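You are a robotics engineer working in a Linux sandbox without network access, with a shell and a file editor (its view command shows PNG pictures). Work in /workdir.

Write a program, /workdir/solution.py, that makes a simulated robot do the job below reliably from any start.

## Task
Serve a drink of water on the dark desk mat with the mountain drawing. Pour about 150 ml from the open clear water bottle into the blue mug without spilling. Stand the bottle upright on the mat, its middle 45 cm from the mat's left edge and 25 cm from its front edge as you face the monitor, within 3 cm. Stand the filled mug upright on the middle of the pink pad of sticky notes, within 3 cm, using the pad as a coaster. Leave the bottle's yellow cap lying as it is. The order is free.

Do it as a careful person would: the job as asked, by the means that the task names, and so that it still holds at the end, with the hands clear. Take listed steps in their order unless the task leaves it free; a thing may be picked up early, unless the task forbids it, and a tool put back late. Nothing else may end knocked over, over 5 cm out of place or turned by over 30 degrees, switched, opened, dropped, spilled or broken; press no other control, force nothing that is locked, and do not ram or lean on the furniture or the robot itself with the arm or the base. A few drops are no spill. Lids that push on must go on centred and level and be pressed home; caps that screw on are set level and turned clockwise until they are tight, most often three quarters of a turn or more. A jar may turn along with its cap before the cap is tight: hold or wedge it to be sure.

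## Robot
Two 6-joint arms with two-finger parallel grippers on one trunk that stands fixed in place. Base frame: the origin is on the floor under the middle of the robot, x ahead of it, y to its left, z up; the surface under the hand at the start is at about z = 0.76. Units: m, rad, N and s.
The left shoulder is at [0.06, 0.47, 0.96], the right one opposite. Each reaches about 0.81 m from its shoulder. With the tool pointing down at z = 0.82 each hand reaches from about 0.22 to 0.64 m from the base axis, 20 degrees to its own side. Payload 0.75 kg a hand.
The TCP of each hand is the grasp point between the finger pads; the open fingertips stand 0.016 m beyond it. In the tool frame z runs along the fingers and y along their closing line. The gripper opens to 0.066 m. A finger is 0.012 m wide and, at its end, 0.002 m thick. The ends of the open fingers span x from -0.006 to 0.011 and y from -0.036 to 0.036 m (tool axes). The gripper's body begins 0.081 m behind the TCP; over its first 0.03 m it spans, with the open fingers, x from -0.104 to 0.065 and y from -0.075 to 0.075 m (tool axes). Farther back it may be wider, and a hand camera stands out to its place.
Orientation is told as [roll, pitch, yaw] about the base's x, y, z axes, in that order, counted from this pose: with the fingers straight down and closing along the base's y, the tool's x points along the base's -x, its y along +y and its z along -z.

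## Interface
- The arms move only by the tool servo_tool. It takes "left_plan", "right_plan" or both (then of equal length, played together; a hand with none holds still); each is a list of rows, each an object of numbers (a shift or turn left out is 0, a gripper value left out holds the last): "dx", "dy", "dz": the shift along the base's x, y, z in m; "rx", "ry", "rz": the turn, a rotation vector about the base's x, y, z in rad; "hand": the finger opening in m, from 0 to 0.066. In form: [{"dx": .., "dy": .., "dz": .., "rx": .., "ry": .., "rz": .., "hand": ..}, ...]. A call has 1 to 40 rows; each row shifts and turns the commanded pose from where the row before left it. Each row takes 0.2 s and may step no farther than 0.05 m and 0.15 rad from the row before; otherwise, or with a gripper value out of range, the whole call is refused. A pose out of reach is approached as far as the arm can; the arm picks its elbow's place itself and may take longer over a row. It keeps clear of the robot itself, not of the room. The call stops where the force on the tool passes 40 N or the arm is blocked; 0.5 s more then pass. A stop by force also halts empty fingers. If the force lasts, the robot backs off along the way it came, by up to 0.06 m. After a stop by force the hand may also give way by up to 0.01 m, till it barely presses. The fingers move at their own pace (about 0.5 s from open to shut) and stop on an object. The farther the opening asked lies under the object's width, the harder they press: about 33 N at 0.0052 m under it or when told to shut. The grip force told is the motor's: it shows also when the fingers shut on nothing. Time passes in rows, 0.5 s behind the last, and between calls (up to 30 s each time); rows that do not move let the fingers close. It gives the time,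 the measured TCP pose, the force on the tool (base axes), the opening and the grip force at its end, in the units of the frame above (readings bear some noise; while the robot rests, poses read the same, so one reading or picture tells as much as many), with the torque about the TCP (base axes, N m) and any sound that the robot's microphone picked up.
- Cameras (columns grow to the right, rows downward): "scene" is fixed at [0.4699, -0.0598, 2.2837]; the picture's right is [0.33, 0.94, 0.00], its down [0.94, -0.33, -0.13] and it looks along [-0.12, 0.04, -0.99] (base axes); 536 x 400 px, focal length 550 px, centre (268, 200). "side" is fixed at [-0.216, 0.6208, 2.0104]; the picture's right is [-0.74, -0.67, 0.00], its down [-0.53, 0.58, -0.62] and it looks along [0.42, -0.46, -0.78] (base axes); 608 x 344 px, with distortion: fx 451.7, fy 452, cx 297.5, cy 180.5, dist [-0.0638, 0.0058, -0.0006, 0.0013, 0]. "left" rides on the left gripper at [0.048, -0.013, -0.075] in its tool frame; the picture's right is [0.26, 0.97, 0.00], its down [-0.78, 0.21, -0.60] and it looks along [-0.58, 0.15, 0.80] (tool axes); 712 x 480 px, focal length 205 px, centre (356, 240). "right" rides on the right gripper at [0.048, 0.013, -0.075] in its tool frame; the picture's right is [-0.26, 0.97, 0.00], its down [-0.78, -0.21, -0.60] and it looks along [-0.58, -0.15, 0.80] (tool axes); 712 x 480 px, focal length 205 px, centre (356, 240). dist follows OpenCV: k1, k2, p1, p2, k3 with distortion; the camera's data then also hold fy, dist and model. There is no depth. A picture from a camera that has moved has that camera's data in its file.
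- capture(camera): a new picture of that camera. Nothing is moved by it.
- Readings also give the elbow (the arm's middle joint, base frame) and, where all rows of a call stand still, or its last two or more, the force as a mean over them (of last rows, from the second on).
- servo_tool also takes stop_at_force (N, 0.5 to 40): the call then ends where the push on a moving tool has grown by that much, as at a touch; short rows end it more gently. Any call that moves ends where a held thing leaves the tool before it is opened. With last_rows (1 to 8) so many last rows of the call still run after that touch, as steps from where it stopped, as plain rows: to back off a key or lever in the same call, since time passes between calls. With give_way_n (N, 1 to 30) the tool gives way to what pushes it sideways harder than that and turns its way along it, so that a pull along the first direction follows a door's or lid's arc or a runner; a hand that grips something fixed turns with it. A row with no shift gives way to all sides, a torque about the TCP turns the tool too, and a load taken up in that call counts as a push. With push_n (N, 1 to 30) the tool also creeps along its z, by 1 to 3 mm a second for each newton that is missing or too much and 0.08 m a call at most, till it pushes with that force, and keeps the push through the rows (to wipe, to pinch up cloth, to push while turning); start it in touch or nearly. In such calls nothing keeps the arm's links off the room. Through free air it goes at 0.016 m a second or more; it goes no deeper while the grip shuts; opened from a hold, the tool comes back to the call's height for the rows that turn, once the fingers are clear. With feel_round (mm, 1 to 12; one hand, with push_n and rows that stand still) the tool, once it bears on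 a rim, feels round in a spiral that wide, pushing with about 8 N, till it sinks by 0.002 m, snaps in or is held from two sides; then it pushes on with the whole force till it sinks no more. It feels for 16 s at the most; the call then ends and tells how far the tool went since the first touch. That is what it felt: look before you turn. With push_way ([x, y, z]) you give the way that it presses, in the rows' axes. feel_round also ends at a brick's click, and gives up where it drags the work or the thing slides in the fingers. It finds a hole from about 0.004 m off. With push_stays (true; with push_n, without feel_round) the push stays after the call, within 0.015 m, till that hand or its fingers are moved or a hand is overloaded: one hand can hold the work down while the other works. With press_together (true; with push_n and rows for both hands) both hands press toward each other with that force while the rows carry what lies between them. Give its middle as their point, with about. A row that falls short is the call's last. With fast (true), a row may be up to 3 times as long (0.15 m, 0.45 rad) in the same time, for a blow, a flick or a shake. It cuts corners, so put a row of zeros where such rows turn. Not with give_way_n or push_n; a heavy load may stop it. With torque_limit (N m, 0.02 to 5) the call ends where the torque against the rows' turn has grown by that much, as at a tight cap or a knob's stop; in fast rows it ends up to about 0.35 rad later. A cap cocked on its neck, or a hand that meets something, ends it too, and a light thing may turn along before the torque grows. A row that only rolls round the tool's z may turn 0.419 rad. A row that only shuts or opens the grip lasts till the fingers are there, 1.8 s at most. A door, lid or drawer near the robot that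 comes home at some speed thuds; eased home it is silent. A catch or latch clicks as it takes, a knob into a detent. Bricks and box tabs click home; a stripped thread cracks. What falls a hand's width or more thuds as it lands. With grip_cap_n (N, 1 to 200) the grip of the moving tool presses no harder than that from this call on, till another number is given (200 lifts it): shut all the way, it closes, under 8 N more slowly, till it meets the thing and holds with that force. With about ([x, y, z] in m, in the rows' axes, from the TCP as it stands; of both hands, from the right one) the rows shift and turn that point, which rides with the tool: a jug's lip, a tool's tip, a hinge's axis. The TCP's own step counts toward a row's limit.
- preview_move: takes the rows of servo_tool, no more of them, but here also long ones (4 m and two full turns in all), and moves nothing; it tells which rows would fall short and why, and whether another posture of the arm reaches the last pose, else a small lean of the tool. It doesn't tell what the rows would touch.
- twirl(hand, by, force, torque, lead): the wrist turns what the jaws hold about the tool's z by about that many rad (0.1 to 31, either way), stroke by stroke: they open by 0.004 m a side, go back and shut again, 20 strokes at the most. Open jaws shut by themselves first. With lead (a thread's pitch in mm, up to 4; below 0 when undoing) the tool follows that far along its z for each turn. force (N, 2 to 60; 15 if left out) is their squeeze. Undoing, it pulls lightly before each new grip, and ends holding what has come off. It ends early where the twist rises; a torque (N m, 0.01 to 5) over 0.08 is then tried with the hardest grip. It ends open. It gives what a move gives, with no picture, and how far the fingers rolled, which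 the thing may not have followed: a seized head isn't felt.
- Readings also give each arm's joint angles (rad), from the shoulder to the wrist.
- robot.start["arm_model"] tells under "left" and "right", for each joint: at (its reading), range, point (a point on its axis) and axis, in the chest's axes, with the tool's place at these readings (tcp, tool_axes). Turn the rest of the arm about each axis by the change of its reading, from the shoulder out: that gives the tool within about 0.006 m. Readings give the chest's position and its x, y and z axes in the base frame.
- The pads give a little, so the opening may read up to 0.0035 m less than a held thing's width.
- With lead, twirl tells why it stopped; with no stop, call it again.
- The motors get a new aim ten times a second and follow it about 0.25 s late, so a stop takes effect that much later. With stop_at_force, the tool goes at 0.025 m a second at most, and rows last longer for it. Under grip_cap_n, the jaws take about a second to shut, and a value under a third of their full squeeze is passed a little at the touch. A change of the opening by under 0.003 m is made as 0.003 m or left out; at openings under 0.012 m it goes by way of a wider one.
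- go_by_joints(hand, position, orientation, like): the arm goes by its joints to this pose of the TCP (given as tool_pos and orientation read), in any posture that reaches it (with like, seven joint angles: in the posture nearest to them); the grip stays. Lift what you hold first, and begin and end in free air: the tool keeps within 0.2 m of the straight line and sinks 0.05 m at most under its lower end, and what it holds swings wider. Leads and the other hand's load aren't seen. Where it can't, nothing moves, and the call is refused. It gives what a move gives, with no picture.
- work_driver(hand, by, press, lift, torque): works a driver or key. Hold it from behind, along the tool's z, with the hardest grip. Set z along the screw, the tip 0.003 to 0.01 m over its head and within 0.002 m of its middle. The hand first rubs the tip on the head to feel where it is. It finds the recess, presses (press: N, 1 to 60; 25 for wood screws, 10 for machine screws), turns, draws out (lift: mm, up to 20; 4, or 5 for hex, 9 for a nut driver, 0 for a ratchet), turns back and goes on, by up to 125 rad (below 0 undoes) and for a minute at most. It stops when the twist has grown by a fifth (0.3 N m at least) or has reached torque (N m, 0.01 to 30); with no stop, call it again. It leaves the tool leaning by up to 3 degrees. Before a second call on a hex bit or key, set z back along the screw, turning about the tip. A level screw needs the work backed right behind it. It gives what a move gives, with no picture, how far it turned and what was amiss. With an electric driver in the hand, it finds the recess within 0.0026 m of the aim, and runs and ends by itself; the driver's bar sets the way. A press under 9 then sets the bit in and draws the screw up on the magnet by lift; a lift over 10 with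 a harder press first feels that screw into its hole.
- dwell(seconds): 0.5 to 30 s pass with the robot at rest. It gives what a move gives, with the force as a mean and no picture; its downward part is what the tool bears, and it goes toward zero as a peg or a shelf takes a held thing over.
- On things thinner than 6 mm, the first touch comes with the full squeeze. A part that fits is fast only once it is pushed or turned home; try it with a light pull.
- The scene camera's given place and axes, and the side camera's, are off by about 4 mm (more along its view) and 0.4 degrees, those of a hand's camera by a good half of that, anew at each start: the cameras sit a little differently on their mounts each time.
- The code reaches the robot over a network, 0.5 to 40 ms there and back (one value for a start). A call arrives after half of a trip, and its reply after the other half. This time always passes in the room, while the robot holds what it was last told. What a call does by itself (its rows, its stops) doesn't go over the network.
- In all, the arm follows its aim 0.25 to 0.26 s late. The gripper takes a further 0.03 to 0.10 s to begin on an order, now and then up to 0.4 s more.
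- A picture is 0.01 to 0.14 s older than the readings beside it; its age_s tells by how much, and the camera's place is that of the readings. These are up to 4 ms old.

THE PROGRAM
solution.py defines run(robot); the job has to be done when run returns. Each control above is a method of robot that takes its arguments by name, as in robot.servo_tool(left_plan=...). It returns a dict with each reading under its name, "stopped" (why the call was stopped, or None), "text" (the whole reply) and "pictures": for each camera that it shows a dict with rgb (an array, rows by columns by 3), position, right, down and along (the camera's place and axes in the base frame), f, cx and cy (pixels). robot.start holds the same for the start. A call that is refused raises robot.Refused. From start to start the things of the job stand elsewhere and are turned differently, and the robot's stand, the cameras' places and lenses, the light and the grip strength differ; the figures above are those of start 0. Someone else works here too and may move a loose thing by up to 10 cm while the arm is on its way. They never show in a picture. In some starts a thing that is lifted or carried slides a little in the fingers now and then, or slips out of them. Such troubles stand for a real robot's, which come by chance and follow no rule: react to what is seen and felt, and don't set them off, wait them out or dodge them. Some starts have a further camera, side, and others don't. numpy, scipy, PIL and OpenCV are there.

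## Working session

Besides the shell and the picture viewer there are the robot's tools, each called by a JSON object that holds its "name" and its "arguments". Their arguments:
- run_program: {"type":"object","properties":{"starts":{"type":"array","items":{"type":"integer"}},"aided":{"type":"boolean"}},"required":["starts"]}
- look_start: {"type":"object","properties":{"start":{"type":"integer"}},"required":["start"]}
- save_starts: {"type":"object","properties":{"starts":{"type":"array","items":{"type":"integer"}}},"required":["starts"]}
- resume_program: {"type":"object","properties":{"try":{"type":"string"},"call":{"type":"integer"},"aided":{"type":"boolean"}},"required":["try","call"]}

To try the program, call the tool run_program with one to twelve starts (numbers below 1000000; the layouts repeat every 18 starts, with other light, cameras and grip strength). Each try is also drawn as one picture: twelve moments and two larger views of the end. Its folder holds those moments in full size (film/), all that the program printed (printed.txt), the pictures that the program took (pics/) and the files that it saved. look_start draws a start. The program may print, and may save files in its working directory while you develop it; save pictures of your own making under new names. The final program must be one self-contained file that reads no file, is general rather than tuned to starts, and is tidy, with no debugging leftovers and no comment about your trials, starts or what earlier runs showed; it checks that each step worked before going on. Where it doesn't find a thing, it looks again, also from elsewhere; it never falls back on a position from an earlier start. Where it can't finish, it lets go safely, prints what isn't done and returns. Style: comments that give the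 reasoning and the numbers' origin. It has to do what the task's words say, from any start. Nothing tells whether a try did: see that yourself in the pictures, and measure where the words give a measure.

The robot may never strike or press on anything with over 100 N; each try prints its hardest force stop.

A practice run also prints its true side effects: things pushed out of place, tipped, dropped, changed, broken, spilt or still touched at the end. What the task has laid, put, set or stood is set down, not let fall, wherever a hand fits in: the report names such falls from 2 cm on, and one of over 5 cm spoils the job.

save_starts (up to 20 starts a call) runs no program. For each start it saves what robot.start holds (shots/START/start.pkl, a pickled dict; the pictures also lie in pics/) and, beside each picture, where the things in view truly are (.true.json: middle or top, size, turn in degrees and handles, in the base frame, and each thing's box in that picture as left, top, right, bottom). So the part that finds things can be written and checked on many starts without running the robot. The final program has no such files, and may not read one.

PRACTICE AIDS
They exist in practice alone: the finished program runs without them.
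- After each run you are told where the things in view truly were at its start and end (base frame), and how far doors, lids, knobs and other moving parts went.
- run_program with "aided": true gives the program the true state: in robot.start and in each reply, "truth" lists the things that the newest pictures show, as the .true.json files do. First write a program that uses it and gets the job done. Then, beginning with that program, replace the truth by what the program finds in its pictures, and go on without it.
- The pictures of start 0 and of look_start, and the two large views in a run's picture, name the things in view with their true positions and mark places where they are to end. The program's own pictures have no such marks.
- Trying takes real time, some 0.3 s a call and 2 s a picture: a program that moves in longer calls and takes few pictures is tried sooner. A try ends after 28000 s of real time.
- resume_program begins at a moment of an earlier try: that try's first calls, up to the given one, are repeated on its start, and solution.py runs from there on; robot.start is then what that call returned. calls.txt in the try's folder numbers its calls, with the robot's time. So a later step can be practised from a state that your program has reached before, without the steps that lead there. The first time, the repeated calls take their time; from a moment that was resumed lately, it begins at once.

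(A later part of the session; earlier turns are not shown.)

```bash
cd /workdir && cat src/p2_plan.py
```

```text
# ---------------------------------------------------------------------------------------------
# The arms' geometry, as robot.start["arm_model"] tells it. A stance is a pose written as
# (x, y, z, azimuth, pitch, roll): the fingers point along the azimuth, down by the pitch, and
# the hand is rolled to the left about that level line. All functions take stacks of them.
# ---------------------------------------------------------------------------------------------
SHOULDER = {"left": np.array([0.06, 0.47, 0.96]), "right": np.array([0.06, -0.47, 0.96])}
UPPER_ARM, FOREARM, WRIST_TO_TCP = np.hypot(0.3, 0.06), 0.3, 0.1997
TOOL_DOWN = np.diag([-1.0, 1.0, -1.0])                       # tool axes at orientation zero
TOOL_AHEAD = np.array([[0, 0, 1.0], [0, 1, 0], [-1, 0, 0]])  # and with the fingers along x
WIDE_OPEN = 0.066

# The wrist bends down for grips from above and up for grips from the side. Straight, it would
# have to spin round, so the two postures are changed between only at the resting place.
BENT_DOWN, BENT_UP = 1, -1


def about(axis, angle):
    """Rotation matrices about the base's x (0), y (1) or z (2)."""
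    angle = np.asarray(angle, float)
    matrix, i, j = np.zeros(angle.shape + (3, 3)), (axis + 1) % 3, (axis + 2) % 3
    matrix[..., axis, axis] = 1
    matrix[..., i, i] = matrix[..., j, j] = np.cos(angle)
    matrix[..., j, i], matrix[..., i, j] = np.sin(angle), -np.sin(angle)
    return matrix


def stance_of(pos, azimuth, pitch, roll=0.0):
    x, y, z = np.moveaxis(np.asarray(pos), -1, 0)
    return np.stack(np.broadcast_arrays(x, y, z, azimuth, pitch, roll), -1)


def pose_of(stance):
    azimuth, pitch, roll = np.moveaxis(stance[..., 3:], -1, 0)
    return stance[..., :3], about(2, azimuth) @ about(0, -roll) @ about(1, pitch) @ TOOL_AHEAD


def shifted(stance, shift):
    shift = np.asarray(shift)
    return stance + np.concatenate([shift, np.zeros_like(shift)], -1)


def joints_of(hand, wrist, pos, axes):
    """Waist, rise of the upper arm, bend of the elbow, and the wrist's roll, bend and roll."""
    reach = pos - WRIST_TO_TCP * axes[..., 2] - SHOULDER[hand]
    length = np.linalg.norm(reach, axis=-1)
    corner = lambda near, far: np.arccos(np.clip(
        (near ** 2 + length ** 2 - far ** 2) / (2 * near * length), -1, 1))
    rise = np.arcsin(reach[..., 2] / length) + corner(UPPER_ARM, FOREARM)
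    bend = corner(UPPER_ARM, FOREARM) + corner(FOREARM, UPPER_ARM)
    rest = about(1, rise - bend) @ about(2, -bearing(reach)) @ axes @ TOOL_AHEAD.T
    return np.stack([bearing(reach), rise, bend,
                     np.arctan2(wrist * rest[..., 1, 0], -wrist * rest[..., 2, 0]),
                     wrist * np.arccos(np.clip(rest[..., 0, 0], -1, 1)),
                     np.arctan2(wrist * rest[..., 0, 1], wrist * rest[..., 0, 2])], -1)


def elbow_of(hand, joints):
    upper_arm = about(2, joints[..., 0]) @ about(1, -joints[..., 1])
    return SHOULDER[hand] + UPPER_ARM * upper_arm[..., 0]


def pose_from_joints(hand, joints):
    waist, rise, bend, first_roll, wrist_bend, last_roll = np.moveaxis(joints, -1, 0)
    forearm = about(2, waist) @ about(1, bend - rise)
    axes = forearm @ about(0, first_roll) @ about(1, wrist_bend) @ about(0, last_roll) @ TOOL_AHEAD
    return elbow_of(hand, joints) + FOREARM * forearm[..., 0] + WRIST_TO_TCP * axes[..., 2], axes


def joint_margin(joints):
    """Radians left to the nearest end of a joint's range. A nearly straight elbow or wrist
    counts as an end, since small moves of the tool swing these joints widely there."""
    low = np.array([-3.05, 0.16, 0.45, -3.05, -1.83, -3.05])
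    high = np.array([3.05, 3.18, 2.90, 3.05, 2.20, 3.05])
    to_ends = np.minimum(joints - low, high - joints).min(-1)
    return np.minimum(to_ends, np.abs(joints[..., 4]) - 0.15)


def hand_balls(opening):
    """Balls (x, y, z, radius) in the tool frame that cover the fingers, the rail they run on,
    the cameras on both sides and the wrist."""
    finger = np.array([(0.003, 0.002, 0.010, 0.008), (0.002, 0.008, -0.010, 0.014),
                       (0.0, 0.013, -0.035, 0.021), (0.0, 0.008, -0.058, 0.027)])
    rail = [(x, y, -0.083, 0.017) for x in (-0.025, 0.025) for y in (0.02, 0.06)]
    half = np.vstack([finger + [0, opening / 2, 0, 0], rail, (-0.085, 0.007, -0.106, 0.023)])
    middle = [(0.046, 0, -0.085, 0.022), (-0.08, 0, -0.12, 0.028), (0, 0, -0.125, 0.045),
              (0, 0, -0.165, 0.038), (0, 0, -WRIST_TO_TCP, 0.038)]
    return np.vstack([half, half * [1, -1, 1, 1], middle])


def placed_balls(balls, pos, axes):
    centres = pos[..., None, :] + balls[:, :3] @ np.swapaxes(axes, -1, -2)
    return np.concatenate([centres, np.broadcast_to(balls[:, 3:], centres.shape[:-1] + (1,))], -1)


def arm_balls(hand, joints, opening):
    """The hand's balls and the forearm's, in the base frame."""
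    balls = placed_balls(hand_balls(opening), *pose_from_joints(hand, joints))
    elbow = np.concatenate([elbow_of(hand, joints), np.full(joints.shape[:-1] + (1,), 0.045)], -1)
    share = np.array([0.15, 0.3, 0.5, 0.75])[:, None]
    forearm = balls[..., -1:, :] * (1 - share) + elbow[..., None, :] * share
    return np.concatenate([balls, forearm], -2)


def gap_between(balls, others):
    """The least gap between each stack of balls and one list of others."""
    a, b = balls[..., :3], others[:, :3]
    squares = np.sum(a * a, -1)[..., None] + np.sum(b * b, -1) - 2 * a @ b.T
    return (np.sqrt(np.abs(squares)) - balls[..., 3:] - others[:, 3]).min((-1, -2))


# ---------------------------------------------------------------------------------------------
# Grips, and the room that the desk leaves for them
# ---------------------------------------------------------------------------------------------
MUG_OPENING = 0.030  # leaves 13 mm on both sides of the mug's wall
CARRY_HEIGHT = 0.03  # clears the cap and the pad, and a thing that slips has not far to fall
PLACED = 0.02  # of the task's 3 cm; the rest is for the error of measuring it
PARTS = {"mug": ("mug", "handle"), "bottle": ("bottle",)}
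NEEDED, AMPLE = 0.012, 0.035  # least room for a move that the camera has checked; plenty of room


def stands_on(foot, place):
    return foot is not None and place is not None and level_distance(foot, place) < PLACED


def apart(place, neighbour, wanted, most):
    """The place, moved by no more than most so as to have the wanted distance from a neighbour."""
    lack = wanted - level_distance(place, neighbour)
    return place + np.clip(lack, 0, most) * heading(bearing(place - neighbour))


@dataclass
class Grip:
    """How a thing sits in a hand: its foot, its axis and its balls, in the tool frame."""
    name: str
    foot: np.ndarray
    axis: np.ndarray
    balls: np.ndarray

    @classmethod
    def seen(cls, name, thing, pose):
        foot, axis = pose[1].T @ (thing[0] - pose[0]), pose[1].T @ thing[1]
        profile = {"bottle": [(0.02, 0.033), (0.055, 0.033), (0.09, 0.033), (0.125, 0.033),
                              (0.15, 0.030), (0.175, 0.021), (0.2, 0.016)],
                   "mug": [(0.025, 0.043), (0.07, 0.043)]}[name]
        return cls(name, foot, axis, np.array([(*(foot + h * axis), r) for h, r in profile]))

    @classmethod
    def planned(cls, name, foot, pitch):
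        """For a hand at the origin and azimuth zero, with the thing upright on this foot."""
        return cls.seen(name, (np.array(foot), UP), pose_of(stance_of(np.zeros(3), 0.0, pitch)))

    @property
    def loose(self):
        """Whether it has slid so far that it had better be taken anew: the mug hangs by its very
        rim, or the bottle sits so that the hand would crowd the mug in pouring."""
        height = -self.foot @ self.axis
        if self.name == "mug":
            return height > MUG_H
        return height > GRIP_HEIGHT + 0.022 or self.axis @ BOTTLE_GRIP.axis < np.cos(deg(12))

    def thing(self, pose):
        return pose[0] + pose[1] @ self.foot, pose[1] @ self.axis

    def stance(self, foot, azimuth, tilt=0.0):
        """The stance that has the thing's foot here, upright or tilted to the left."""
        x, y, z = TOOL_AHEAD @ self.axis
        angles = stance_of(np.zeros(3), azimuth, np.arctan2(-x, z), tilt - np.arcsin(y))
        return shifted(angles, foot - pose_of(angles)[1] @ self.foot)


# The bottle is held at its label, above its weight, with its axis just inside the pads; the
# 15 degrees keep the wrist off the robot's platform. The mug's wall is pinched 17 mm under the
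# rim, with the mug to either side. Leaning the hand gives more reach, but the flat fingers then
# lie across the wall's curve, so each pitch comes with a cost, in m of room.
GRIP_HEIGHT = 0.09
BOTTLE_GRIP = Grip.planned("bottle", (-0.005, 0.0008, -GRIP_HEIGHT), deg(15))
OFF_BOTTLE = 0.07  # this far up from the grip, and then back, the fingers are clear of it
MUG_GRIPS = [(Grip.planned("mug", (0, side * (MUG_R + MUG_BORE) / 2, -0.078), deg(pitch)), cost)
             for pitch, cost in ((90, 0.0), (76, 0.007), (62, 0.015), (50, 0.04))
             for side in (1, -1)]


@dataclass
class Desk:
    """Where everything stands: foot points in the map, and the bearing of the mug's handle."""
    middle: np.ndarray
    goal: np.ndarray
    pad: np.ndarray = None
    cap: np.ndarray = None
    bottle: np.ndarray = None
    mug: np.ndarray = None
    handle: float = 0.0
    squeeze: float = 0.0  # how much of the NEEDED room is given up, where there is no other way

    def footing(self, place):
        """The point on the mat or on the pad where a mug at this place stands."""
        on_pad = self.pad is not None and level_distance(place, self.pad) < PAD_HALF
        return np.r_[place[:2], MAT_Z + PAD_H * on_pad]

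    # The mug and the bottle need 87 mm from axis to axis, and the bottle lands up to 15 mm off
    # its aim. Where the pad lies that near to the goal, each gives way by part of its 3 cm.
    @property
    def bottle_aim(self):
        return apart(self.goal, self.pad, 0.11, 0.008)

    @property
    def mug_aim(self):
        on_pad = self.footing(self.pad)
        return apart(on_pad, self.bottle, 0.097, 0.012 * stands_on(self.bottle, self.goal))

    def handle_post(self, mug, handle):
        return mug + (HANDLE_OUT - 0.018) * heading(handle)

    def gap(self, balls, skip=()):
        """The least gap between each stack of balls and the things not named in skip."""
        posts = [("mug", self.mug, MUG_R, MUG_H), ("pad", self.pad, 1.3 * PAD_HALF, PAD_H),
                 ("handle", self.handle_post(self.mug, self.handle), 0.018, 0.088),
                 ("bottle", self.bottle, BOTTLE_R, 0.165), ("bottle", self.bottle, 0.018, BOTTLE_H),
                 ("cap", self.cap, CAP_R, CAP_H), ("mat", self.middle, 9.0, 0.0)]
        # The furniture is fixed to the mat's place: the shelf with all that is on it, the
        # monitor, and the charger on the mat's far right. Last comes the robot's own platform.
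        x, y, _ = self.middle
        boxes = [((x + 0.165, -9, 0), (9, 9, 1.01)),
                 ((x + 0.25, -9, 0), (9, 9, 9)),
                 ((x + 0.105, y - 0.415, 0), (9, y - 0.205, 0.815)),
                 ((-9, -0.62, 0), (0.18, 0.62, 0.833))]
        centres, z = balls[..., :3], balls[..., 2]
        beyond = [np.stack([level_distance(centres, foot) - radius, z - foot[2] - height], -1)
                  for name, foot, radius, height in posts if name not in skip and foot is not None]
        beyond += [np.maximum(np.array(low) - centres, centres - high) for low, high in boxes]
        distances = [np.linalg.norm(np.maximum(part, 0), axis=-1) + np.minimum(part.max(-1), 0)
                     for part in beyond]
        return (np.min(distances, 0) - balls[..., 3]).min(-1) + self.squeeze

    def room(self, hand, wrist, stances, opening, grip=None, skip=(), others=None):
        """The least gap of the arm and what it holds at each stance. A tenth of the joints'
        margin counts as a gap too, so that NEEDED also covers the readings' error of 6 degrees."""
        pos, axes = pose_of(stances)
        joints = joints_of(hand, wrist, pos, axes)
        balls = arm_balls(hand, joints, opening)
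        if grip is not None:
            skip += PARTS[grip.name]
        gaps = [joint_margin(joints) / 10, self.gap(balls, skip)]
        if grip is not None:
            load = placed_balls(grip.balls, pos, axes)
            gaps.append(self.gap(load, skip + ("mat", "pad")))
            balls = np.concatenate([balls, load], -2)
        if others is not None:
            gaps.append(gap_between(balls, others))
        return np.min(gaps, 0)

    def free_spots(self, name, near):
        """Places on the bare mat for this thing, with 3 cm to spare all round and clear of the
        bottle's goal; the nearest come first."""
        spots = grid(self.middle - [0.02, 0, 0], (0.12, 0.36), MAT_Z, 0.04).reshape(-1, 3)
        spots = np.vstack([np.clip(near, spots[0], spots[-1]), spots])
        spots = spots[np.argsort(level_distance(spots, near))]
        balls = np.c_[spots, np.full(len(spots), MUG_R)][:, None]
        gaps = self.gap(balls, PARTS[name] + ("mat",))
        return spots[(gaps > 0.03) & (level_distance(spots, self.goal) > 0.11)]


# ---------------------------------------------------------------------------------------------
# Plans. Each tries a fan of azimuths and takes the one with the most room, up to AMPLE; small
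# costs, counted in m of room, then decide among equals. None means that there is no way.
# ---------------------------------------------------------------------------------------------
def best_of(room, cost):
    """The index and merit of the best choice, or None if none has the room that is needed."""
    merit = np.where(room >= NEEDED, np.minimum(room, AMPLE) - cost, -np.inf)
    index = np.unravel_index(merit.argmax(), merit.shape)
    return (index, merit[index]) if np.isfinite(merit[index]) else None


def fan(hand, place, widest, step):
    """Azimuths around the line from the shoulder to this place, and how far off it they are."""
    off = deg(np.arange(-widest, widest + 1, step))
    return bearing(place - SHOULDER[hand]) + off, np.abs(off)


def standing_room(desk, grip, foot):
    """The room for the thing itself, just above this foot. Where it stands already, it fits."""
    if level_distance(foot, getattr(desk, grip.name)) < 0.001:
        return AMPLE
    body = placed_balls(grip.balls, *pose_of(grip.stance(foot + CARRY_HEIGHT * UP, 0.0)))
    return desk.gap(body, PARTS[grip.name] + ("mat", "pad", "cap"))


def bottle_approach(grip, foot, azimuth, back):
    """The stance this far short of the grip. Beyond 7 cm it rises, for a better view of the mat."""
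    back = np.asarray(back)[..., None]
    rise = 0.7 * np.maximum(back - 0.07, 0)
    return shifted(grip.stance(foot, azimuth), rise * UP - back * heading(azimuth))


def plan_bottle_azimuth(desk, foot, grip=BOTTLE_GRIP):
    """From where the right hand can reach in to, and back out from, the bottle standing here."""
    azimuths, off = fan("right", foot, 70, 5)
    way_in = bottle_approach(grip, foot, azimuths[:, None], [0, 0.035, 0.07, 0.105, 0.14])
    way_out = bottle_approach(grip, foot + OFF_BOTTLE * UP, azimuths[:, None], [0, OFF_BOTTLE])
    stances = np.concatenate([way_in, way_out], 1)
    room = desk.room("right", BENT_UP, stances, WIDE_OPEN, skip=("bottle",)).min(1)
    best = best_of(np.minimum(room, standing_room(desk, grip, foot)), 0.005 * off)
    return best and azimuths[best[0]]


def bottle_can_go(desk):
    """Whether the bottle can be both taken where it is and stood on its place."""
    places = desk.bottle, desk.bottle_aim
    return all(plan_bottle_azimuth(desk, foot) is not None for foot in places)


# The way of the bottle's lip as it tilts: degrees, distance short of the mug's axis, height over
# the mug's foot. It is the lowest way that keeps the hand and the bottle 15 mm off the mug and
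# 25 mm off the mat, and from 55 degrees on, before a full bottle runs, it is over the opening.
LIP_WAY = np.array([(0, 0.135, 0.240), (20, 0.095, 0.235), (40, 0.048, 0.205), (55, 0.018, 0.170),
                    (62, 0.013, 0.150), (68, 0.012, 0.135), (76, 0.012, 0.126), (84, 0.012, 0.121),
                    (92, 0.011, 0.117), (110, 0.010, 0.117)])
FIRST_TILT, LAST_TILT = deg(58), deg(102)


def pouring_stance(grip, mug, azimuth, tilt):
    short, height = (np.interp(tilt, deg(LIP_WAY[:, 0]), LIP_WAY[:, k])[..., None] for k in (1, 2))
    left, sin, cos = heading(azimuth + np.pi / 2), np.sin(tilt)[..., None], np.cos(tilt)[..., None]
    lip = mug + height * UP - short * left
    foot = lip - BOTTLE_H * (cos * UP + sin * left) - MOUTH_R * (cos * left - sin * UP)
    return grip.stance(foot, azimuth, tilt)


def pouring_way(desk, grip, azimuth, tilts, mouth_error):
    """Stances for the grip as it truly is. They make up for the mouth's error, and are raised
    as far as the hand needs: a bottle that has slid has its lip nearer to the hand. The error
    may be the hand's or the bottle's, so the hand is reckoned both with it and without."""
    error = mouth_error * np.minimum(tilts / FIRST_TILT, 1)[:, None]
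    stances = pouring_stance(grip, desk.mug - error, azimuth, tilts)
    stances = shifted(stances, np.arange(0, 0.041, 0.002)[:, None, None] * UP)
    gaps = np.min([desk.gap(placed_balls(hand_balls(0.06), *pose_of(hand)), ("bottle",))
                   for hand in (stances, shifted(stances, error))], 0)
    return stances[np.argmax(gaps >= np.minimum(gaps.max(0), NEEDED), 0), np.arange(len(tilts))]


def watching_stance(mug, side, distance):
    """The left hand with its camera on this side of the mug, 50 degrees above the rim: it sees
    the far wall down to the floor, and the bottle's mouth between the fingers."""
    camera = mug + MUG_H * UP + distance * (np.cos(deg(50)) * heading(side) + np.sin(deg(50)) * UP)
    angles = stance_of(np.zeros(3), side - np.pi, deg(60))
    return shifted(angles, camera - pose_of(angles)[1] @ [0.048, -0.013, -0.075])


def plan_pour(desk):
    """The right hand's azimuth, the left hand's stance, and their merit."""
    if not bottle_can_go(desk):
        return None
    azimuths, off = fan("right", desk.mug, 70, 5)
    tilts = np.linspace(0, LAST_TILT, 12)
    stances = pouring_stance(BOTTLE_GRIP, desk.mug, azimuths[:, None], tilts)
    room = desk.room("right", BENT_UP, stances, 0.06, BOTTLE_GRIP, skip=("mug", "cap")).min(1)
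    # The straighter the elbow, the more force the joints' friction reads as: 20 N at a bend of
    # 1.5 rad, but over 30 N at 0.9 rad, which is too near the 40 N that stop a move.
    bend = joints_of("right", BENT_UP, *pose_of(stances))[..., 2].min(1)
    cost = 0.005 * off + 0.1 * np.maximum(1.35 - bend, 0)
    while (pour := best_of(room, cost)) is not None:
        way = pose_of(stances[pour[0]])
        swept = np.concatenate([arm_balls("right", joints_of("right", BENT_UP, *way), 0.06),
                                placed_balls(BOTTLE_GRIP.balls, *way)], 1).reshape(-1, 4)
        aside, distance = deg(np.arange(-60, 26, 5)), np.array([0.18, 0.20, 0.22])[:, None]
        # The left hand faces the bottle's mouth, best from 25 degrees aside and from nearby.
        sides = azimuths[pour[0]] + np.pi / 2 + aside
        watches = watching_stance(desk.mug, sides, distance[..., None])
        watch = best_of(desk.room("left", BENT_DOWN, watches, WIDE_OPEN, others=swept),
                        0.004 * np.abs(aside + deg(25)) + 0.3 * (distance - 0.18))
        if watch is not None:
            return azimuths[pour[0]], watches[watch[0]], min(pour[1], watch[1])
        room[pour[0]] = 0
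    return None


def mug_room(desk, hand, grip, foot):
    """Azimuths at which this hand could hold the mug standing here, and the room at each."""
    azimuths, off = fan(hand, foot, 150, 15)
    stances = grip.stance(foot + np.array([0, 0.09])[:, None] * UP, azimuths[:, None])
    room = desk.room(hand, BENT_DOWN, stances, MUG_OPENING, skip=("mug", "handle")).min(1)
    return azimuths, off, np.minimum(room, standing_room(desk, grip, foot))


def handle_room(desk, foot, handles):
    balls = np.concatenate([desk.handle_post(foot + 0.055 * UP, handles),
                            np.full(handles.shape + (1,), 0.02)], -1)
    return desk.gap(balls[..., None, :], ("mug", "handle"))


@dataclass
class Carry:
    hand: str
    grip: Grip
    taking: float   # the azimuths at which the mug is taken
    setting: float  # and set down
    target: np.ndarray
    handle: float   # as it will point at the target
    merit: float


def plan_carry(desk, target):
    """The best hand, grip and azimuth for taking the mug to the target."""
    plans = []
    for hand in SHOULDER:
        for grip, cost in MUG_GRIPS:
            taking, taking_off, taking_room = mug_room(desk, hand, grip, desk.mug)
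            setting, setting_off, setting_room = mug_room(desk, hand, grip, target)
            # The outer finger must pass the handle by.
            from_handle = wrap(bearing(grip.stance(np.zeros(3), taking)) - desk.handle)
            taking_room[np.abs(from_handle) < deg(55)] = 0
            twist = setting - taking[:, None]
            room = np.minimum(np.minimum(taking_room[:, None], setting_room),
                              handle_room(desk, target, desk.handle + twist))
            off = taking_off[:, None] + setting_off
            best = best_of(room, cost + 0.004 * np.abs(twist) + 0.002 * off)
            if best is not None:
                (i, j), merit = best
                handle = desk.handle + twist[i, j]
                plans.append(Carry(hand, grip, taking[i], setting[j], target, handle, merit))
    return max(plans, key=lambda plan: plan.merit, default=None)


def plan_mug_to_pad(desk):
    """The carry to the pad or, where neither hand reaches both places, to a spot between."""
    direct = plan_carry(desk, desk.mug_aim)
    if direct is not None:
        return direct
    best, best_merit = None, -np.inf
    for spot in relay_spots(desk):
        first = plan_carry(desk, spot)
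        second = first and plan_carry(replace(desk, mug=spot, handle=first.handle), desk.mug_aim)
        if second and min(first.merit, second.merit) > best_merit:
            best, best_merit = first, min(first.merit, second.merit)
    return best


def relay_spots(desk):
    """Free spots, from the one nearest to where both hands work well outward."""
    return desk.free_spots("mug", (0.33, 0.03, MAT_Z))[:16]


def plan_before_pour(desk):
    """The carry that should come before the pour, or None to pour where the mug stands. Filling
    it on the pad is best, as no water is carried then. Next comes filling it where it is, and
    last at a spot between, which takes two carries."""
    def merit_at(mug, handle):
        then = replace(desk, mug=mug, handle=handle)
        pour = plan_pour(then)
        if pour is None:
            return -np.inf
        if stands_on(mug, desk.pad):
            return pour[2]
        then.bottle = desk.bottle_aim
        onward = plan_carry(then, then.mug_aim)
        return min(pour[2], onward.merit if onward else -0.05) - 0.006

    best, best_merit = None, merit_at(desk.mug, desk.handle)
    targets = [(desk.mug_aim, 0.0)] + [(spot, 0.008) for spot in relay_spots(desk)]
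    for target, cost in targets:
        if cost and best_merit > 0.008:
            break
        carry = None if stands_on(desk.mug, target) else plan_carry(desk, target)
        merit = min(carry.merit, merit_at(target, carry.handle)) - cost if carry else -np.inf
        if merit > best_merit:
            best, best_merit = carry, merit
    return best


def plan_route(room_at, start, end, spread):
    """Stances along a short way from start to end that keeps AMPLE room where it can, bent at
    two places by about spread; None if it is tighter than NEEDED and than its own ends."""
    if room_at(end) < 0:
        return None
    share = np.linspace(0, 3, 31)
    blend = np.maximum(1 - np.abs(share[:, None] - np.arange(4)), 0)
    straight = start + (end - start) * np.linspace(0, 1, 4)[:, None]

    def ways(bends):
        return blend @ (straight + np.pad(bends.reshape(-1, 2, 6), ((0, 0), (1, 1), (0, 0))))

    def score(bends):
        # A step with no room at all costs eleven times its length; the worst place counts extra.
        stances = ways(bends)
        steps = np.linalg.norm(np.diff(stances, axis=1) * [1, 1, 1, 0.1, 0.1, 0.1], axis=-1)
        lack = (np.maximum(AMPLE - room_at(stances), 0) / AMPLE) ** 2
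        return -np.sum(steps * (1 + 5 * (lack[:, 1:] + lack[:, :-1])), 1) - 2 * lack.max(1)

    way = ways(np.zeros(12))[0]
    for scale in (1, 2):
        room = room_at(way)
        if room.min() >= min(AMPLE if scale == 1 else NEEDED, room[0], room[-1]) - 0.002:
            return way
        way = ways(climb(score, np.zeros(12), np.tile(spread, 2) * scale + 1e-6, 7, 100)[0])[0]
    room = room_at(way)
    return way if room.min() >= min(NEEDED, room[0], room[-1]) - 0.002 else None
```

```bash
cd /workdir && sed -n 1,360p src/p3_job.py
```

```text
# ---------------------------------------------------------------------------------------------
# An arm
# ---------------------------------------------------------------------------------------------
class Setback(Exception):
    """Something is not as planned. The job goes on from a fresh look at the desk."""


class Blocked(Setback):
    """A move has ended at the force limit, or makes no headway."""


class DeadEnd(Setback):
    """With the hands at rest, no next step is to be found."""


# Paces, in m for each row of 0.2 s. A turn counts as the way of a point at LEVER from its axis.
BRISK, STEADY, GENTLE = 0.03, 0.014, 0.008
LEVER = 0.25

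# Friction lets each joint trail its command by about this angle, in the way that it last moved.
SLACK = np.array([0.002, 0.016, 0.007, 0.005, 0.005, 0.005])

# What the opening reads on the 64 mm bottle, which gives, and on the mug's 5 mm wall, whose
# curve holds leaning fingers up to 10 mm apart.
HELD_WIDTH = {"bottle": (0.048, 0.064), "mug": (0.002, 0.014)}

# Resting places: beside the mat, out of the overhead camera's way and higher than the bottle.
REST = {("left", BENT_DOWN): stance_of((0.24, 0.55, 1.06), deg(-30), deg(90)),
        ("right", BENT_DOWN): stance_of((0.24, -0.55, 1.06), deg(10), deg(90)),
        ("right", BENT_UP): stance_of((0.37, -0.61, 1.06), deg(-24), deg(2))}


class Arm:
    """One arm with its camera. Its true pose is that of the joints as read plus offsets, which
    each look at the mat renews; they change less from pose to pose than the tool's error does."""

    def __init__(self, robot, hand):
        self.robot, self.hand = robot, hand
        self.offsets, self.slack, self.lead = np.zeros(6), SLACK, np.zeros(6)
        self.grip = None
        self.note(robot.start)
        self.camera = self.in_tool_frame(robot.start["pictures"][hand])
        self.first_joints = self.joints

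    def note(self, reply):
        self.reply = reply
        self.width = reply[self.hand + "_gripper_width"]
        self.wrist = BENT_DOWN if reply[self.hand + "_joint angles"][5] > 0 else BENT_UP
        axes = Rotation.from_euler("xyz", reply[self.hand + "_orientation"]).as_matrix() @ TOOL_DOWN
        pos = np.array(reply[self.hand + "_tool_pos"])
        self.joints = joints_of(self.hand, self.wrist, pos, axes)
        if self.grip is not None:
            low, high = HELD_WIDTH[self.grip.name]
            if not low < self.width < high:
                name, self.grip = self.grip.name, None
                raise Setback(f"the {name} is not in the {self.hand} hand")
        if why := reply["stopped"]:
            self.lead = np.zeros(6)  # a stop resets the command to where the arm is
            raise (Blocked if "force" in why else Setback)(why)

    @property
    def pose(self):
        return pose_from_joints(self.hand, self.joints + self.offsets)

    @property
    def stance(self):
        pos, axes = self.pose
        azimuth, roll, pitch = Rotation.from_matrix(axes @ TOOL_AHEAD.T).as_euler("ZXY")
        return stance_of(pos, azimuth, pitch, -roll)

    @property
    def load(self):
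        """The foot and axis of what the hand holds."""
        return self.grip.thing(self.pose)

    @property
    def resting(self):
        return np.linalg.norm(self.pose[0] - REST[self.hand, self.wrist][:3]) < 0.04

    def picture(self):
        return self.robot.capture(camera=self.hand)["pictures"][self.hand]

    def in_tool_frame(self, picture):
        view, (pos, axes) = View(picture), pose_from_joints(self.hand, self.joints)
        return view.placed(axes.T @ (view.pos - pos), axes.T @ view.axes)

    def find_camera(self):
        """Correct the camera's place on the hand, from two pictures of the open fingers."""
        error = mount_error([self.camera, self.in_tool_frame(self.picture())])
        self.camera = self.camera.moved(error, np.eye(3))

    def mounted(self, view, joints):
        pos, axes = pose_from_joints(self.hand, joints + self.offsets)
        return view.placed(pos + axes @ self.camera.pos, axes @ self.camera.axes)

    def view(self):
        return self.mounted(View(self.picture()), self.joints)

    def correct(self, pose, joints):
        """Note that the hand truly had this pose when its joints read so."""
        self.offsets = wrap(joints_of(self.hand, self.wrist, *pose) - joints)

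    def locate(self, mat, view, joints):
        """The view, located on the mat if enough of that shows. The readings are up to 8 degrees
        off; once corrected, they drift by less than 3."""
        view = self.mounted(view, joints)
        for span in (3, 8) if self.offsets.any() else (8,):
            located = mat.locate(view, span)
            if located is not None:
                axes = located.axes @ self.camera.axes.T
                self.correct((located.pos - axes @ self.camera.pos, axes), joints)
                return located
        return view

    def look(self, mat):
        return self.locate(mat, View(self.picture()), self.joints)

    def send(self, rows):
        for first in range(0, len(rows), 40):
            self.note(self.robot.servo_tool(**{self.hand + "_plan": rows[first:first + 40]}))

    def set_opening(self, opening):
        if abs(self.width - opening) > 0.003:
            self.send([{"hand": opening}])

    def follow(self, pos, axes):
        """Play a row for each pose. The command leads each joint by its slack; the lead builds
        up over the first few millimetres, so that a tiny correction does not overshoot."""
        way = joints_of(self.hand, self.wrist, pos, axes) - self.offsets
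        way = np.unwrap(np.vstack([self.joints, way]), axis=0)
        leads = [self.lead]
        for step in np.diff(way, axis=0):
            leads.append(np.clip(leads[-1] + 3 * step, -self.slack, self.slack))
        pos, axes = pose_from_joints(self.hand, way + leads)
        rows = []
        for shift, rotation in zip(np.diff(pos, axis=0), map(turn_between, axes, axes[1:])):
            parts = 1 + int(max(np.linalg.norm(shift) / 0.048, np.linalg.norm(rotation) / 0.145))
            values = (np.r_[shift, rotation] / parts).tolist()
            rows += [dict(zip(("dx", "dy", "dz", "rx", "ry", "rz"), values))] * parts
        self.lead = leads[-1]
        self.send(rows)
        return way[-1] - way[0], wrap(self.joints - way[0]), leads[-1] - leads[0]

    def learn_slack(self, asked, moved, added):
        """After a short move in free air: a joint that has moved is at the end of its slack,
        and where it turned back, it misses its aim by twice the error of that slack."""
        went = (np.abs(moved) > 0.001) & (moved * asked > 0)
        turned_back = went & (np.abs(added) > self.slack)
        short_by = turned_back * (asked - moved) * np.sign(asked)
        self.slack = np.clip(self.slack + 0.4 * short_by, 0.4 * SLACK, 1.6 * SLACK)
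        within_slack = np.clip(self.lead, -0.7 * self.slack, 0.7 * self.slack)
        self.lead = np.where(went, np.sign(asked) * self.slack, within_slack)

    def move(self, stances, pace):
        """From where the hand is, through these stances. With the arm stretched out, friction
        alone may read as 40 N, so only a second stop is taken for an obstacle."""
        stances = np.atleast_2d(stances)
        try:
            self.glide(stances, pace)
        except Blocked:
            away = stances - self.stance
            away[:, 3:] = LEVER * wrap(away[:, 3:])
            self.glide(stances[np.linalg.norm(away, axis=1).argmin():], min(pace, STEADY))

    def glide(self, stances, pace):
        """Cut the way through these stances into rows of an even pace, and play them."""
        pos, axes = (np.concatenate([now[None], then])
                     for now, then in zip(self.pose, pose_of(stances)))
        turns = Rotation.from_matrix(axes)
        steps = np.maximum(np.linalg.norm(np.diff(pos, axis=0), axis=1),
                           LEVER * (turns[1:] * turns[:-1].inv()).magnitude())
        along = np.r_[0, np.cumsum(steps + 1e-9)]
        at = np.linspace(0, along[-1], 2 + int(along[-1] / pace))[1:]
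        outcome = self.follow(np.stack([np.interp(at, along, part) for part in pos.T], -1),
                              Slerp(along, turns)(at).as_matrix())
        if along[-1] < 0.02:  # over a longer way the arm's sag changes too
            self.learn_slack(*outcome)

    def settle(self, stance, pace):
        """Move there and make up what the soft joints leave over: to 3 mm and a degree."""
        pos, axes = pose_of(stance)
        for _ in range(4):
            before = np.linalg.norm(self.pose[0] - pos)
            self.move(stance, pace)
            off = np.linalg.norm(self.pose[0] - pos)
            if off < 0.003 and np.linalg.norm(turn_between(axes, self.pose[1])) < deg(1):
                return
            if off > max(0.012, 0.6 * before):
                raise Blocked(f"the {self.hand} hand does not get to its place")

    def change_posture(self, wrist):
        """Bend the wrist the other way; only for an empty hand at its resting place."""
        pos, axes = pose_of(REST[self.hand, wrist])
        like = list(self.reply[self.hand + "_joint angles"][:4]) + [0.0, float(wrist), 0.0]
        orientation = Rotation.from_matrix(axes @ TOOL_DOWN.T).as_euler("xyz")
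        self.note(self.robot.go_by_joints(hand=self.hand, position=pos.tolist(),
                                          orientation=orientation.tolist(), like=like))
        if self.wrist != wrist:
            raise Setback(f"the {self.hand} wrist has not changed its posture")

    def take(self, name, thing):
        """Shut the fingers on a thing that stands there; the opening tells if they have it."""
        self.send([{"hand": 0.0}])
        self.grip = Grip.seen(name, thing, self.pose)
        self.note(self.reply)

    def lower_and_release(self, floor):
        """Lower the load until it stands at about this height. Friction hides the touch from
        the force reading, so it is told by the hand staying behind its command."""
        stalls = 0
        for _ in range(14):
            pos, axes = self.pose
            with suppress(Blocked):
                self.follow((pos - 0.004 * UP)[None], axes[None])
            stalls = stalls + 1 if pos[2] - self.pose[0][2] < 0.0015 else 0
            if stalls >= (2 if self.load[0][2] < floor + 0.005 else 4):
                break
        name, self.grip = self.grip.name, None
        self.set_opening(MUG_OPENING if name == "mug" else WIDE_OPEN)


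# ---------------------------------------------------------------------------------------------
# The job
# ---------------------------------------------------------------------------------------------
MOVED = 0.015    # a thing that shows this far from its place has been moved; fits are good to 5 mm
ENOUGH_ML = 138  # below this the drink is topped up
ROUNDS = 18      # the longest plan takes four; the rest are for setbacks
LEG = 0.13       # a load is looked at after this much way

# Least qualities: each is about two thirds of the least that the thing scores in full view.
FINDERS = {"pad": (find_pad, 0.45), "cap": (find_cap, 0.6), "mug": (find_mug, 0.42),
           "bottle": (find_bottle, 0.11)}
CLOSE_FITS = {"mug": (fit_mug, 0.45), "bottle": (fit_bottle, 0.9)}
RIM_SEEN = 0.3


class Job:
    def __init__(self, robot):
        self.robot = robot
        self.arms = {hand: Arm(robot, hand) for hand in SHOULDER}
        self.left, self.right = self.arms["left"], self.arms["right"]
        self.desk = self.mat = None
        self.height_error = 0.0
        self.poured, self.mug_carried = 0.0, False
        self.tilt = 0.0
        self.dry_tilt = FIRST_TILT  # a tilt at which the bottle is known not to run yet
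        self.mouth_error = np.zeros(3)  # where its mouth is seen, less where it should be

    # Seeing ----------------------------------------------------------------------------------
    def overhead(self):
        view = View(self.robot.capture(camera="scene")["pictures"]["scene"])
        return view.moved(self.height_error * UP, np.eye(3))

    def map_desk(self):
        """Clear the overhead camera's view, find the mat and locate both hands on it."""
        for arm in self.arms.values():
            arm.move(REST[arm.hand, BENT_DOWN], BRISK)
            arm.set_opening(WIDE_OPEN)
        view = self.overhead()
        found = find_mat(view) or find_mat(View(self.robot.start["pictures"]["scene"]))
        if found is None:
            raise Setback("the desk mat is not to be seen")
        middle, yaw, self.height_error = found
        self.mat = MatMap(view.moved(self.height_error * UP, np.eye(3)), middle)
        # The robot faces the monitor, so the mat's front edge is at -x and its left at +y.
        goal = (middle + (BOTTLE_FROM_FRONT - MAT_HALF[0]) * heading(yaw)
                + (MAT_HALF[1] - BOTTLE_FROM_LEFT) * heading(yaw + np.pi / 2))
        self.desk = Desk(middle, goal)
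        for arm in self.arms.values():
            arm.find_camera()
            arm.locate(self.mat, arm.camera, arm.first_joints)
            if not arm.offsets.any():
                arm.look(self.mat)

    def spot(self, view, name):
        """Where a thing stands, if it shows clearly anywhere on the mat."""
        finder, limit = FINDERS[name]
        # The search ends where the shelf begins, since there are pink and yellow things on it.
        centre, half = self.desk.middle - [0.035, 0, 0], MAT_HALF + [0, 0.03]
        foot, quality = finder(view, centre, half)
        if quality < limit or np.any(np.abs(foot - centre)[:2] > half):
            return None
        if name != "mug":
            return foot
        foot, quality = fit_rim(view, foot)
        if self.desk.footing(foot)[2] > MAT_Z:
            foot, quality = fit_rim(view, find_mug(view, foot, 0.03, PAD_H)[0])
        return foot if quality > RIM_SEEN else None

    def views_from_elsewhere(self):
        """The overhead view, then as many more as are asked for, from the hands above the mat."""
        yield self.overhead()
        yield self.overhead()
        for arm, side in ((self.left, 1), (self.right, -1)):
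            self.take_posture(arm, BENT_DOWN)
            for out in (0.25, 0.05):
                y = np.clip(self.desk.middle[1] + side * out, *sorted([-0.05 * side, 0.4 * side]))
                arm.move(stance_of((0.3, y, 1.08), deg(-20 * side), deg(90)), BRISK)
                yield arm.look(self.mat)
            arm.move(REST[arm.hand, BENT_DOWN], BRISK)

    def survey(self):
        """Find everything anew, with both hands at rest."""
        desk, missing = self.desk, ["pad", "mug", "bottle"]
        for count, view in enumerate(self.views_from_elsewhere()):
            if count == 0:
                desk.cap = self.spot(view, "cap")
            for name in list(missing):
                if (foot := self.spot(view, name)) is not None:
                    setattr(desk, name, foot)
                    missing.remove(name)
                    if name == "mug":
                        desk.handle = find_handle(view, foot)
            # The mug hides a pad that it stands on.
            if "pad" in missing and "mug" not in missing and desk.footing(desk.mug)[2] > MAT_Z:
                missing.remove("pad")
            if not missing:
                break
        for arm in self.arms.values():
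            self.park(arm)
        if missing:
            raise DeadEnd(f"no upright {' or '.join(missing)} is to be seen")

    def keep_track(self):
        """Note what has been moved since; a thing that an arm hides is taken to have stayed."""
        view = self.overhead()
        held = [arm.grip.name for arm in self.arms.values() if arm.grip is not None]
        for name in FINDERS:
            foot, known = None if name in held else self.spot(view, name), getattr(self.desk, name)
            if foot is not None and (known is None or level_distance(foot, known) > MOVED):
                print(f"The {name} now stands at {foot[:2].round(3)}.")
                setattr(self.desk, name, foot)
                if name == "mug":
                    self.desk.handle = find_handle(view, foot)

    def confirm_mug(self, view, expected):
        """Measure the mug in a hand's view; it has to stand where the plan has it."""
        found, _ = find_mug(view, expected, 0.03, expected[2] - MAT_Z)
        foot, quality = max((fit_rim(view, start) for start in (found, self.desk.mug)),
                            key=itemgetter(1))
        if quality < RIM_SEEN or level_distance(foot, expected) > MOVED:
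            raise Setback("the mug is not where it was")
        self.desk.mug = foot

    def sight_bottle(self, spread):
        """The bottle's pose in the right hand's view, within about spread of its known place."""
        known = self.desk.bottle
        bottle, quality = fit_bottle(self.right.view(), (known, UP), spread)
        if quality < CLOSE_FITS["bottle"][1] or np.linalg.norm(bottle[0] - known) > MOVED + spread:
            raise Setback("the bottle is not where it was")
        return bottle

    def check_load(self, arm):
        """See how the load sits in the fingers now: it sags there, and it may have slid."""
        name = arm.grip.name
        view = arm.look(self.mat) if arm.wrist == BENT_DOWN else arm.view()
        (fit, limit), (foot, axis) = CLOSE_FITS[name], arm.load
        thing, quality = max((fit(view, (foot - slid * axis, axis), 0.004)
```

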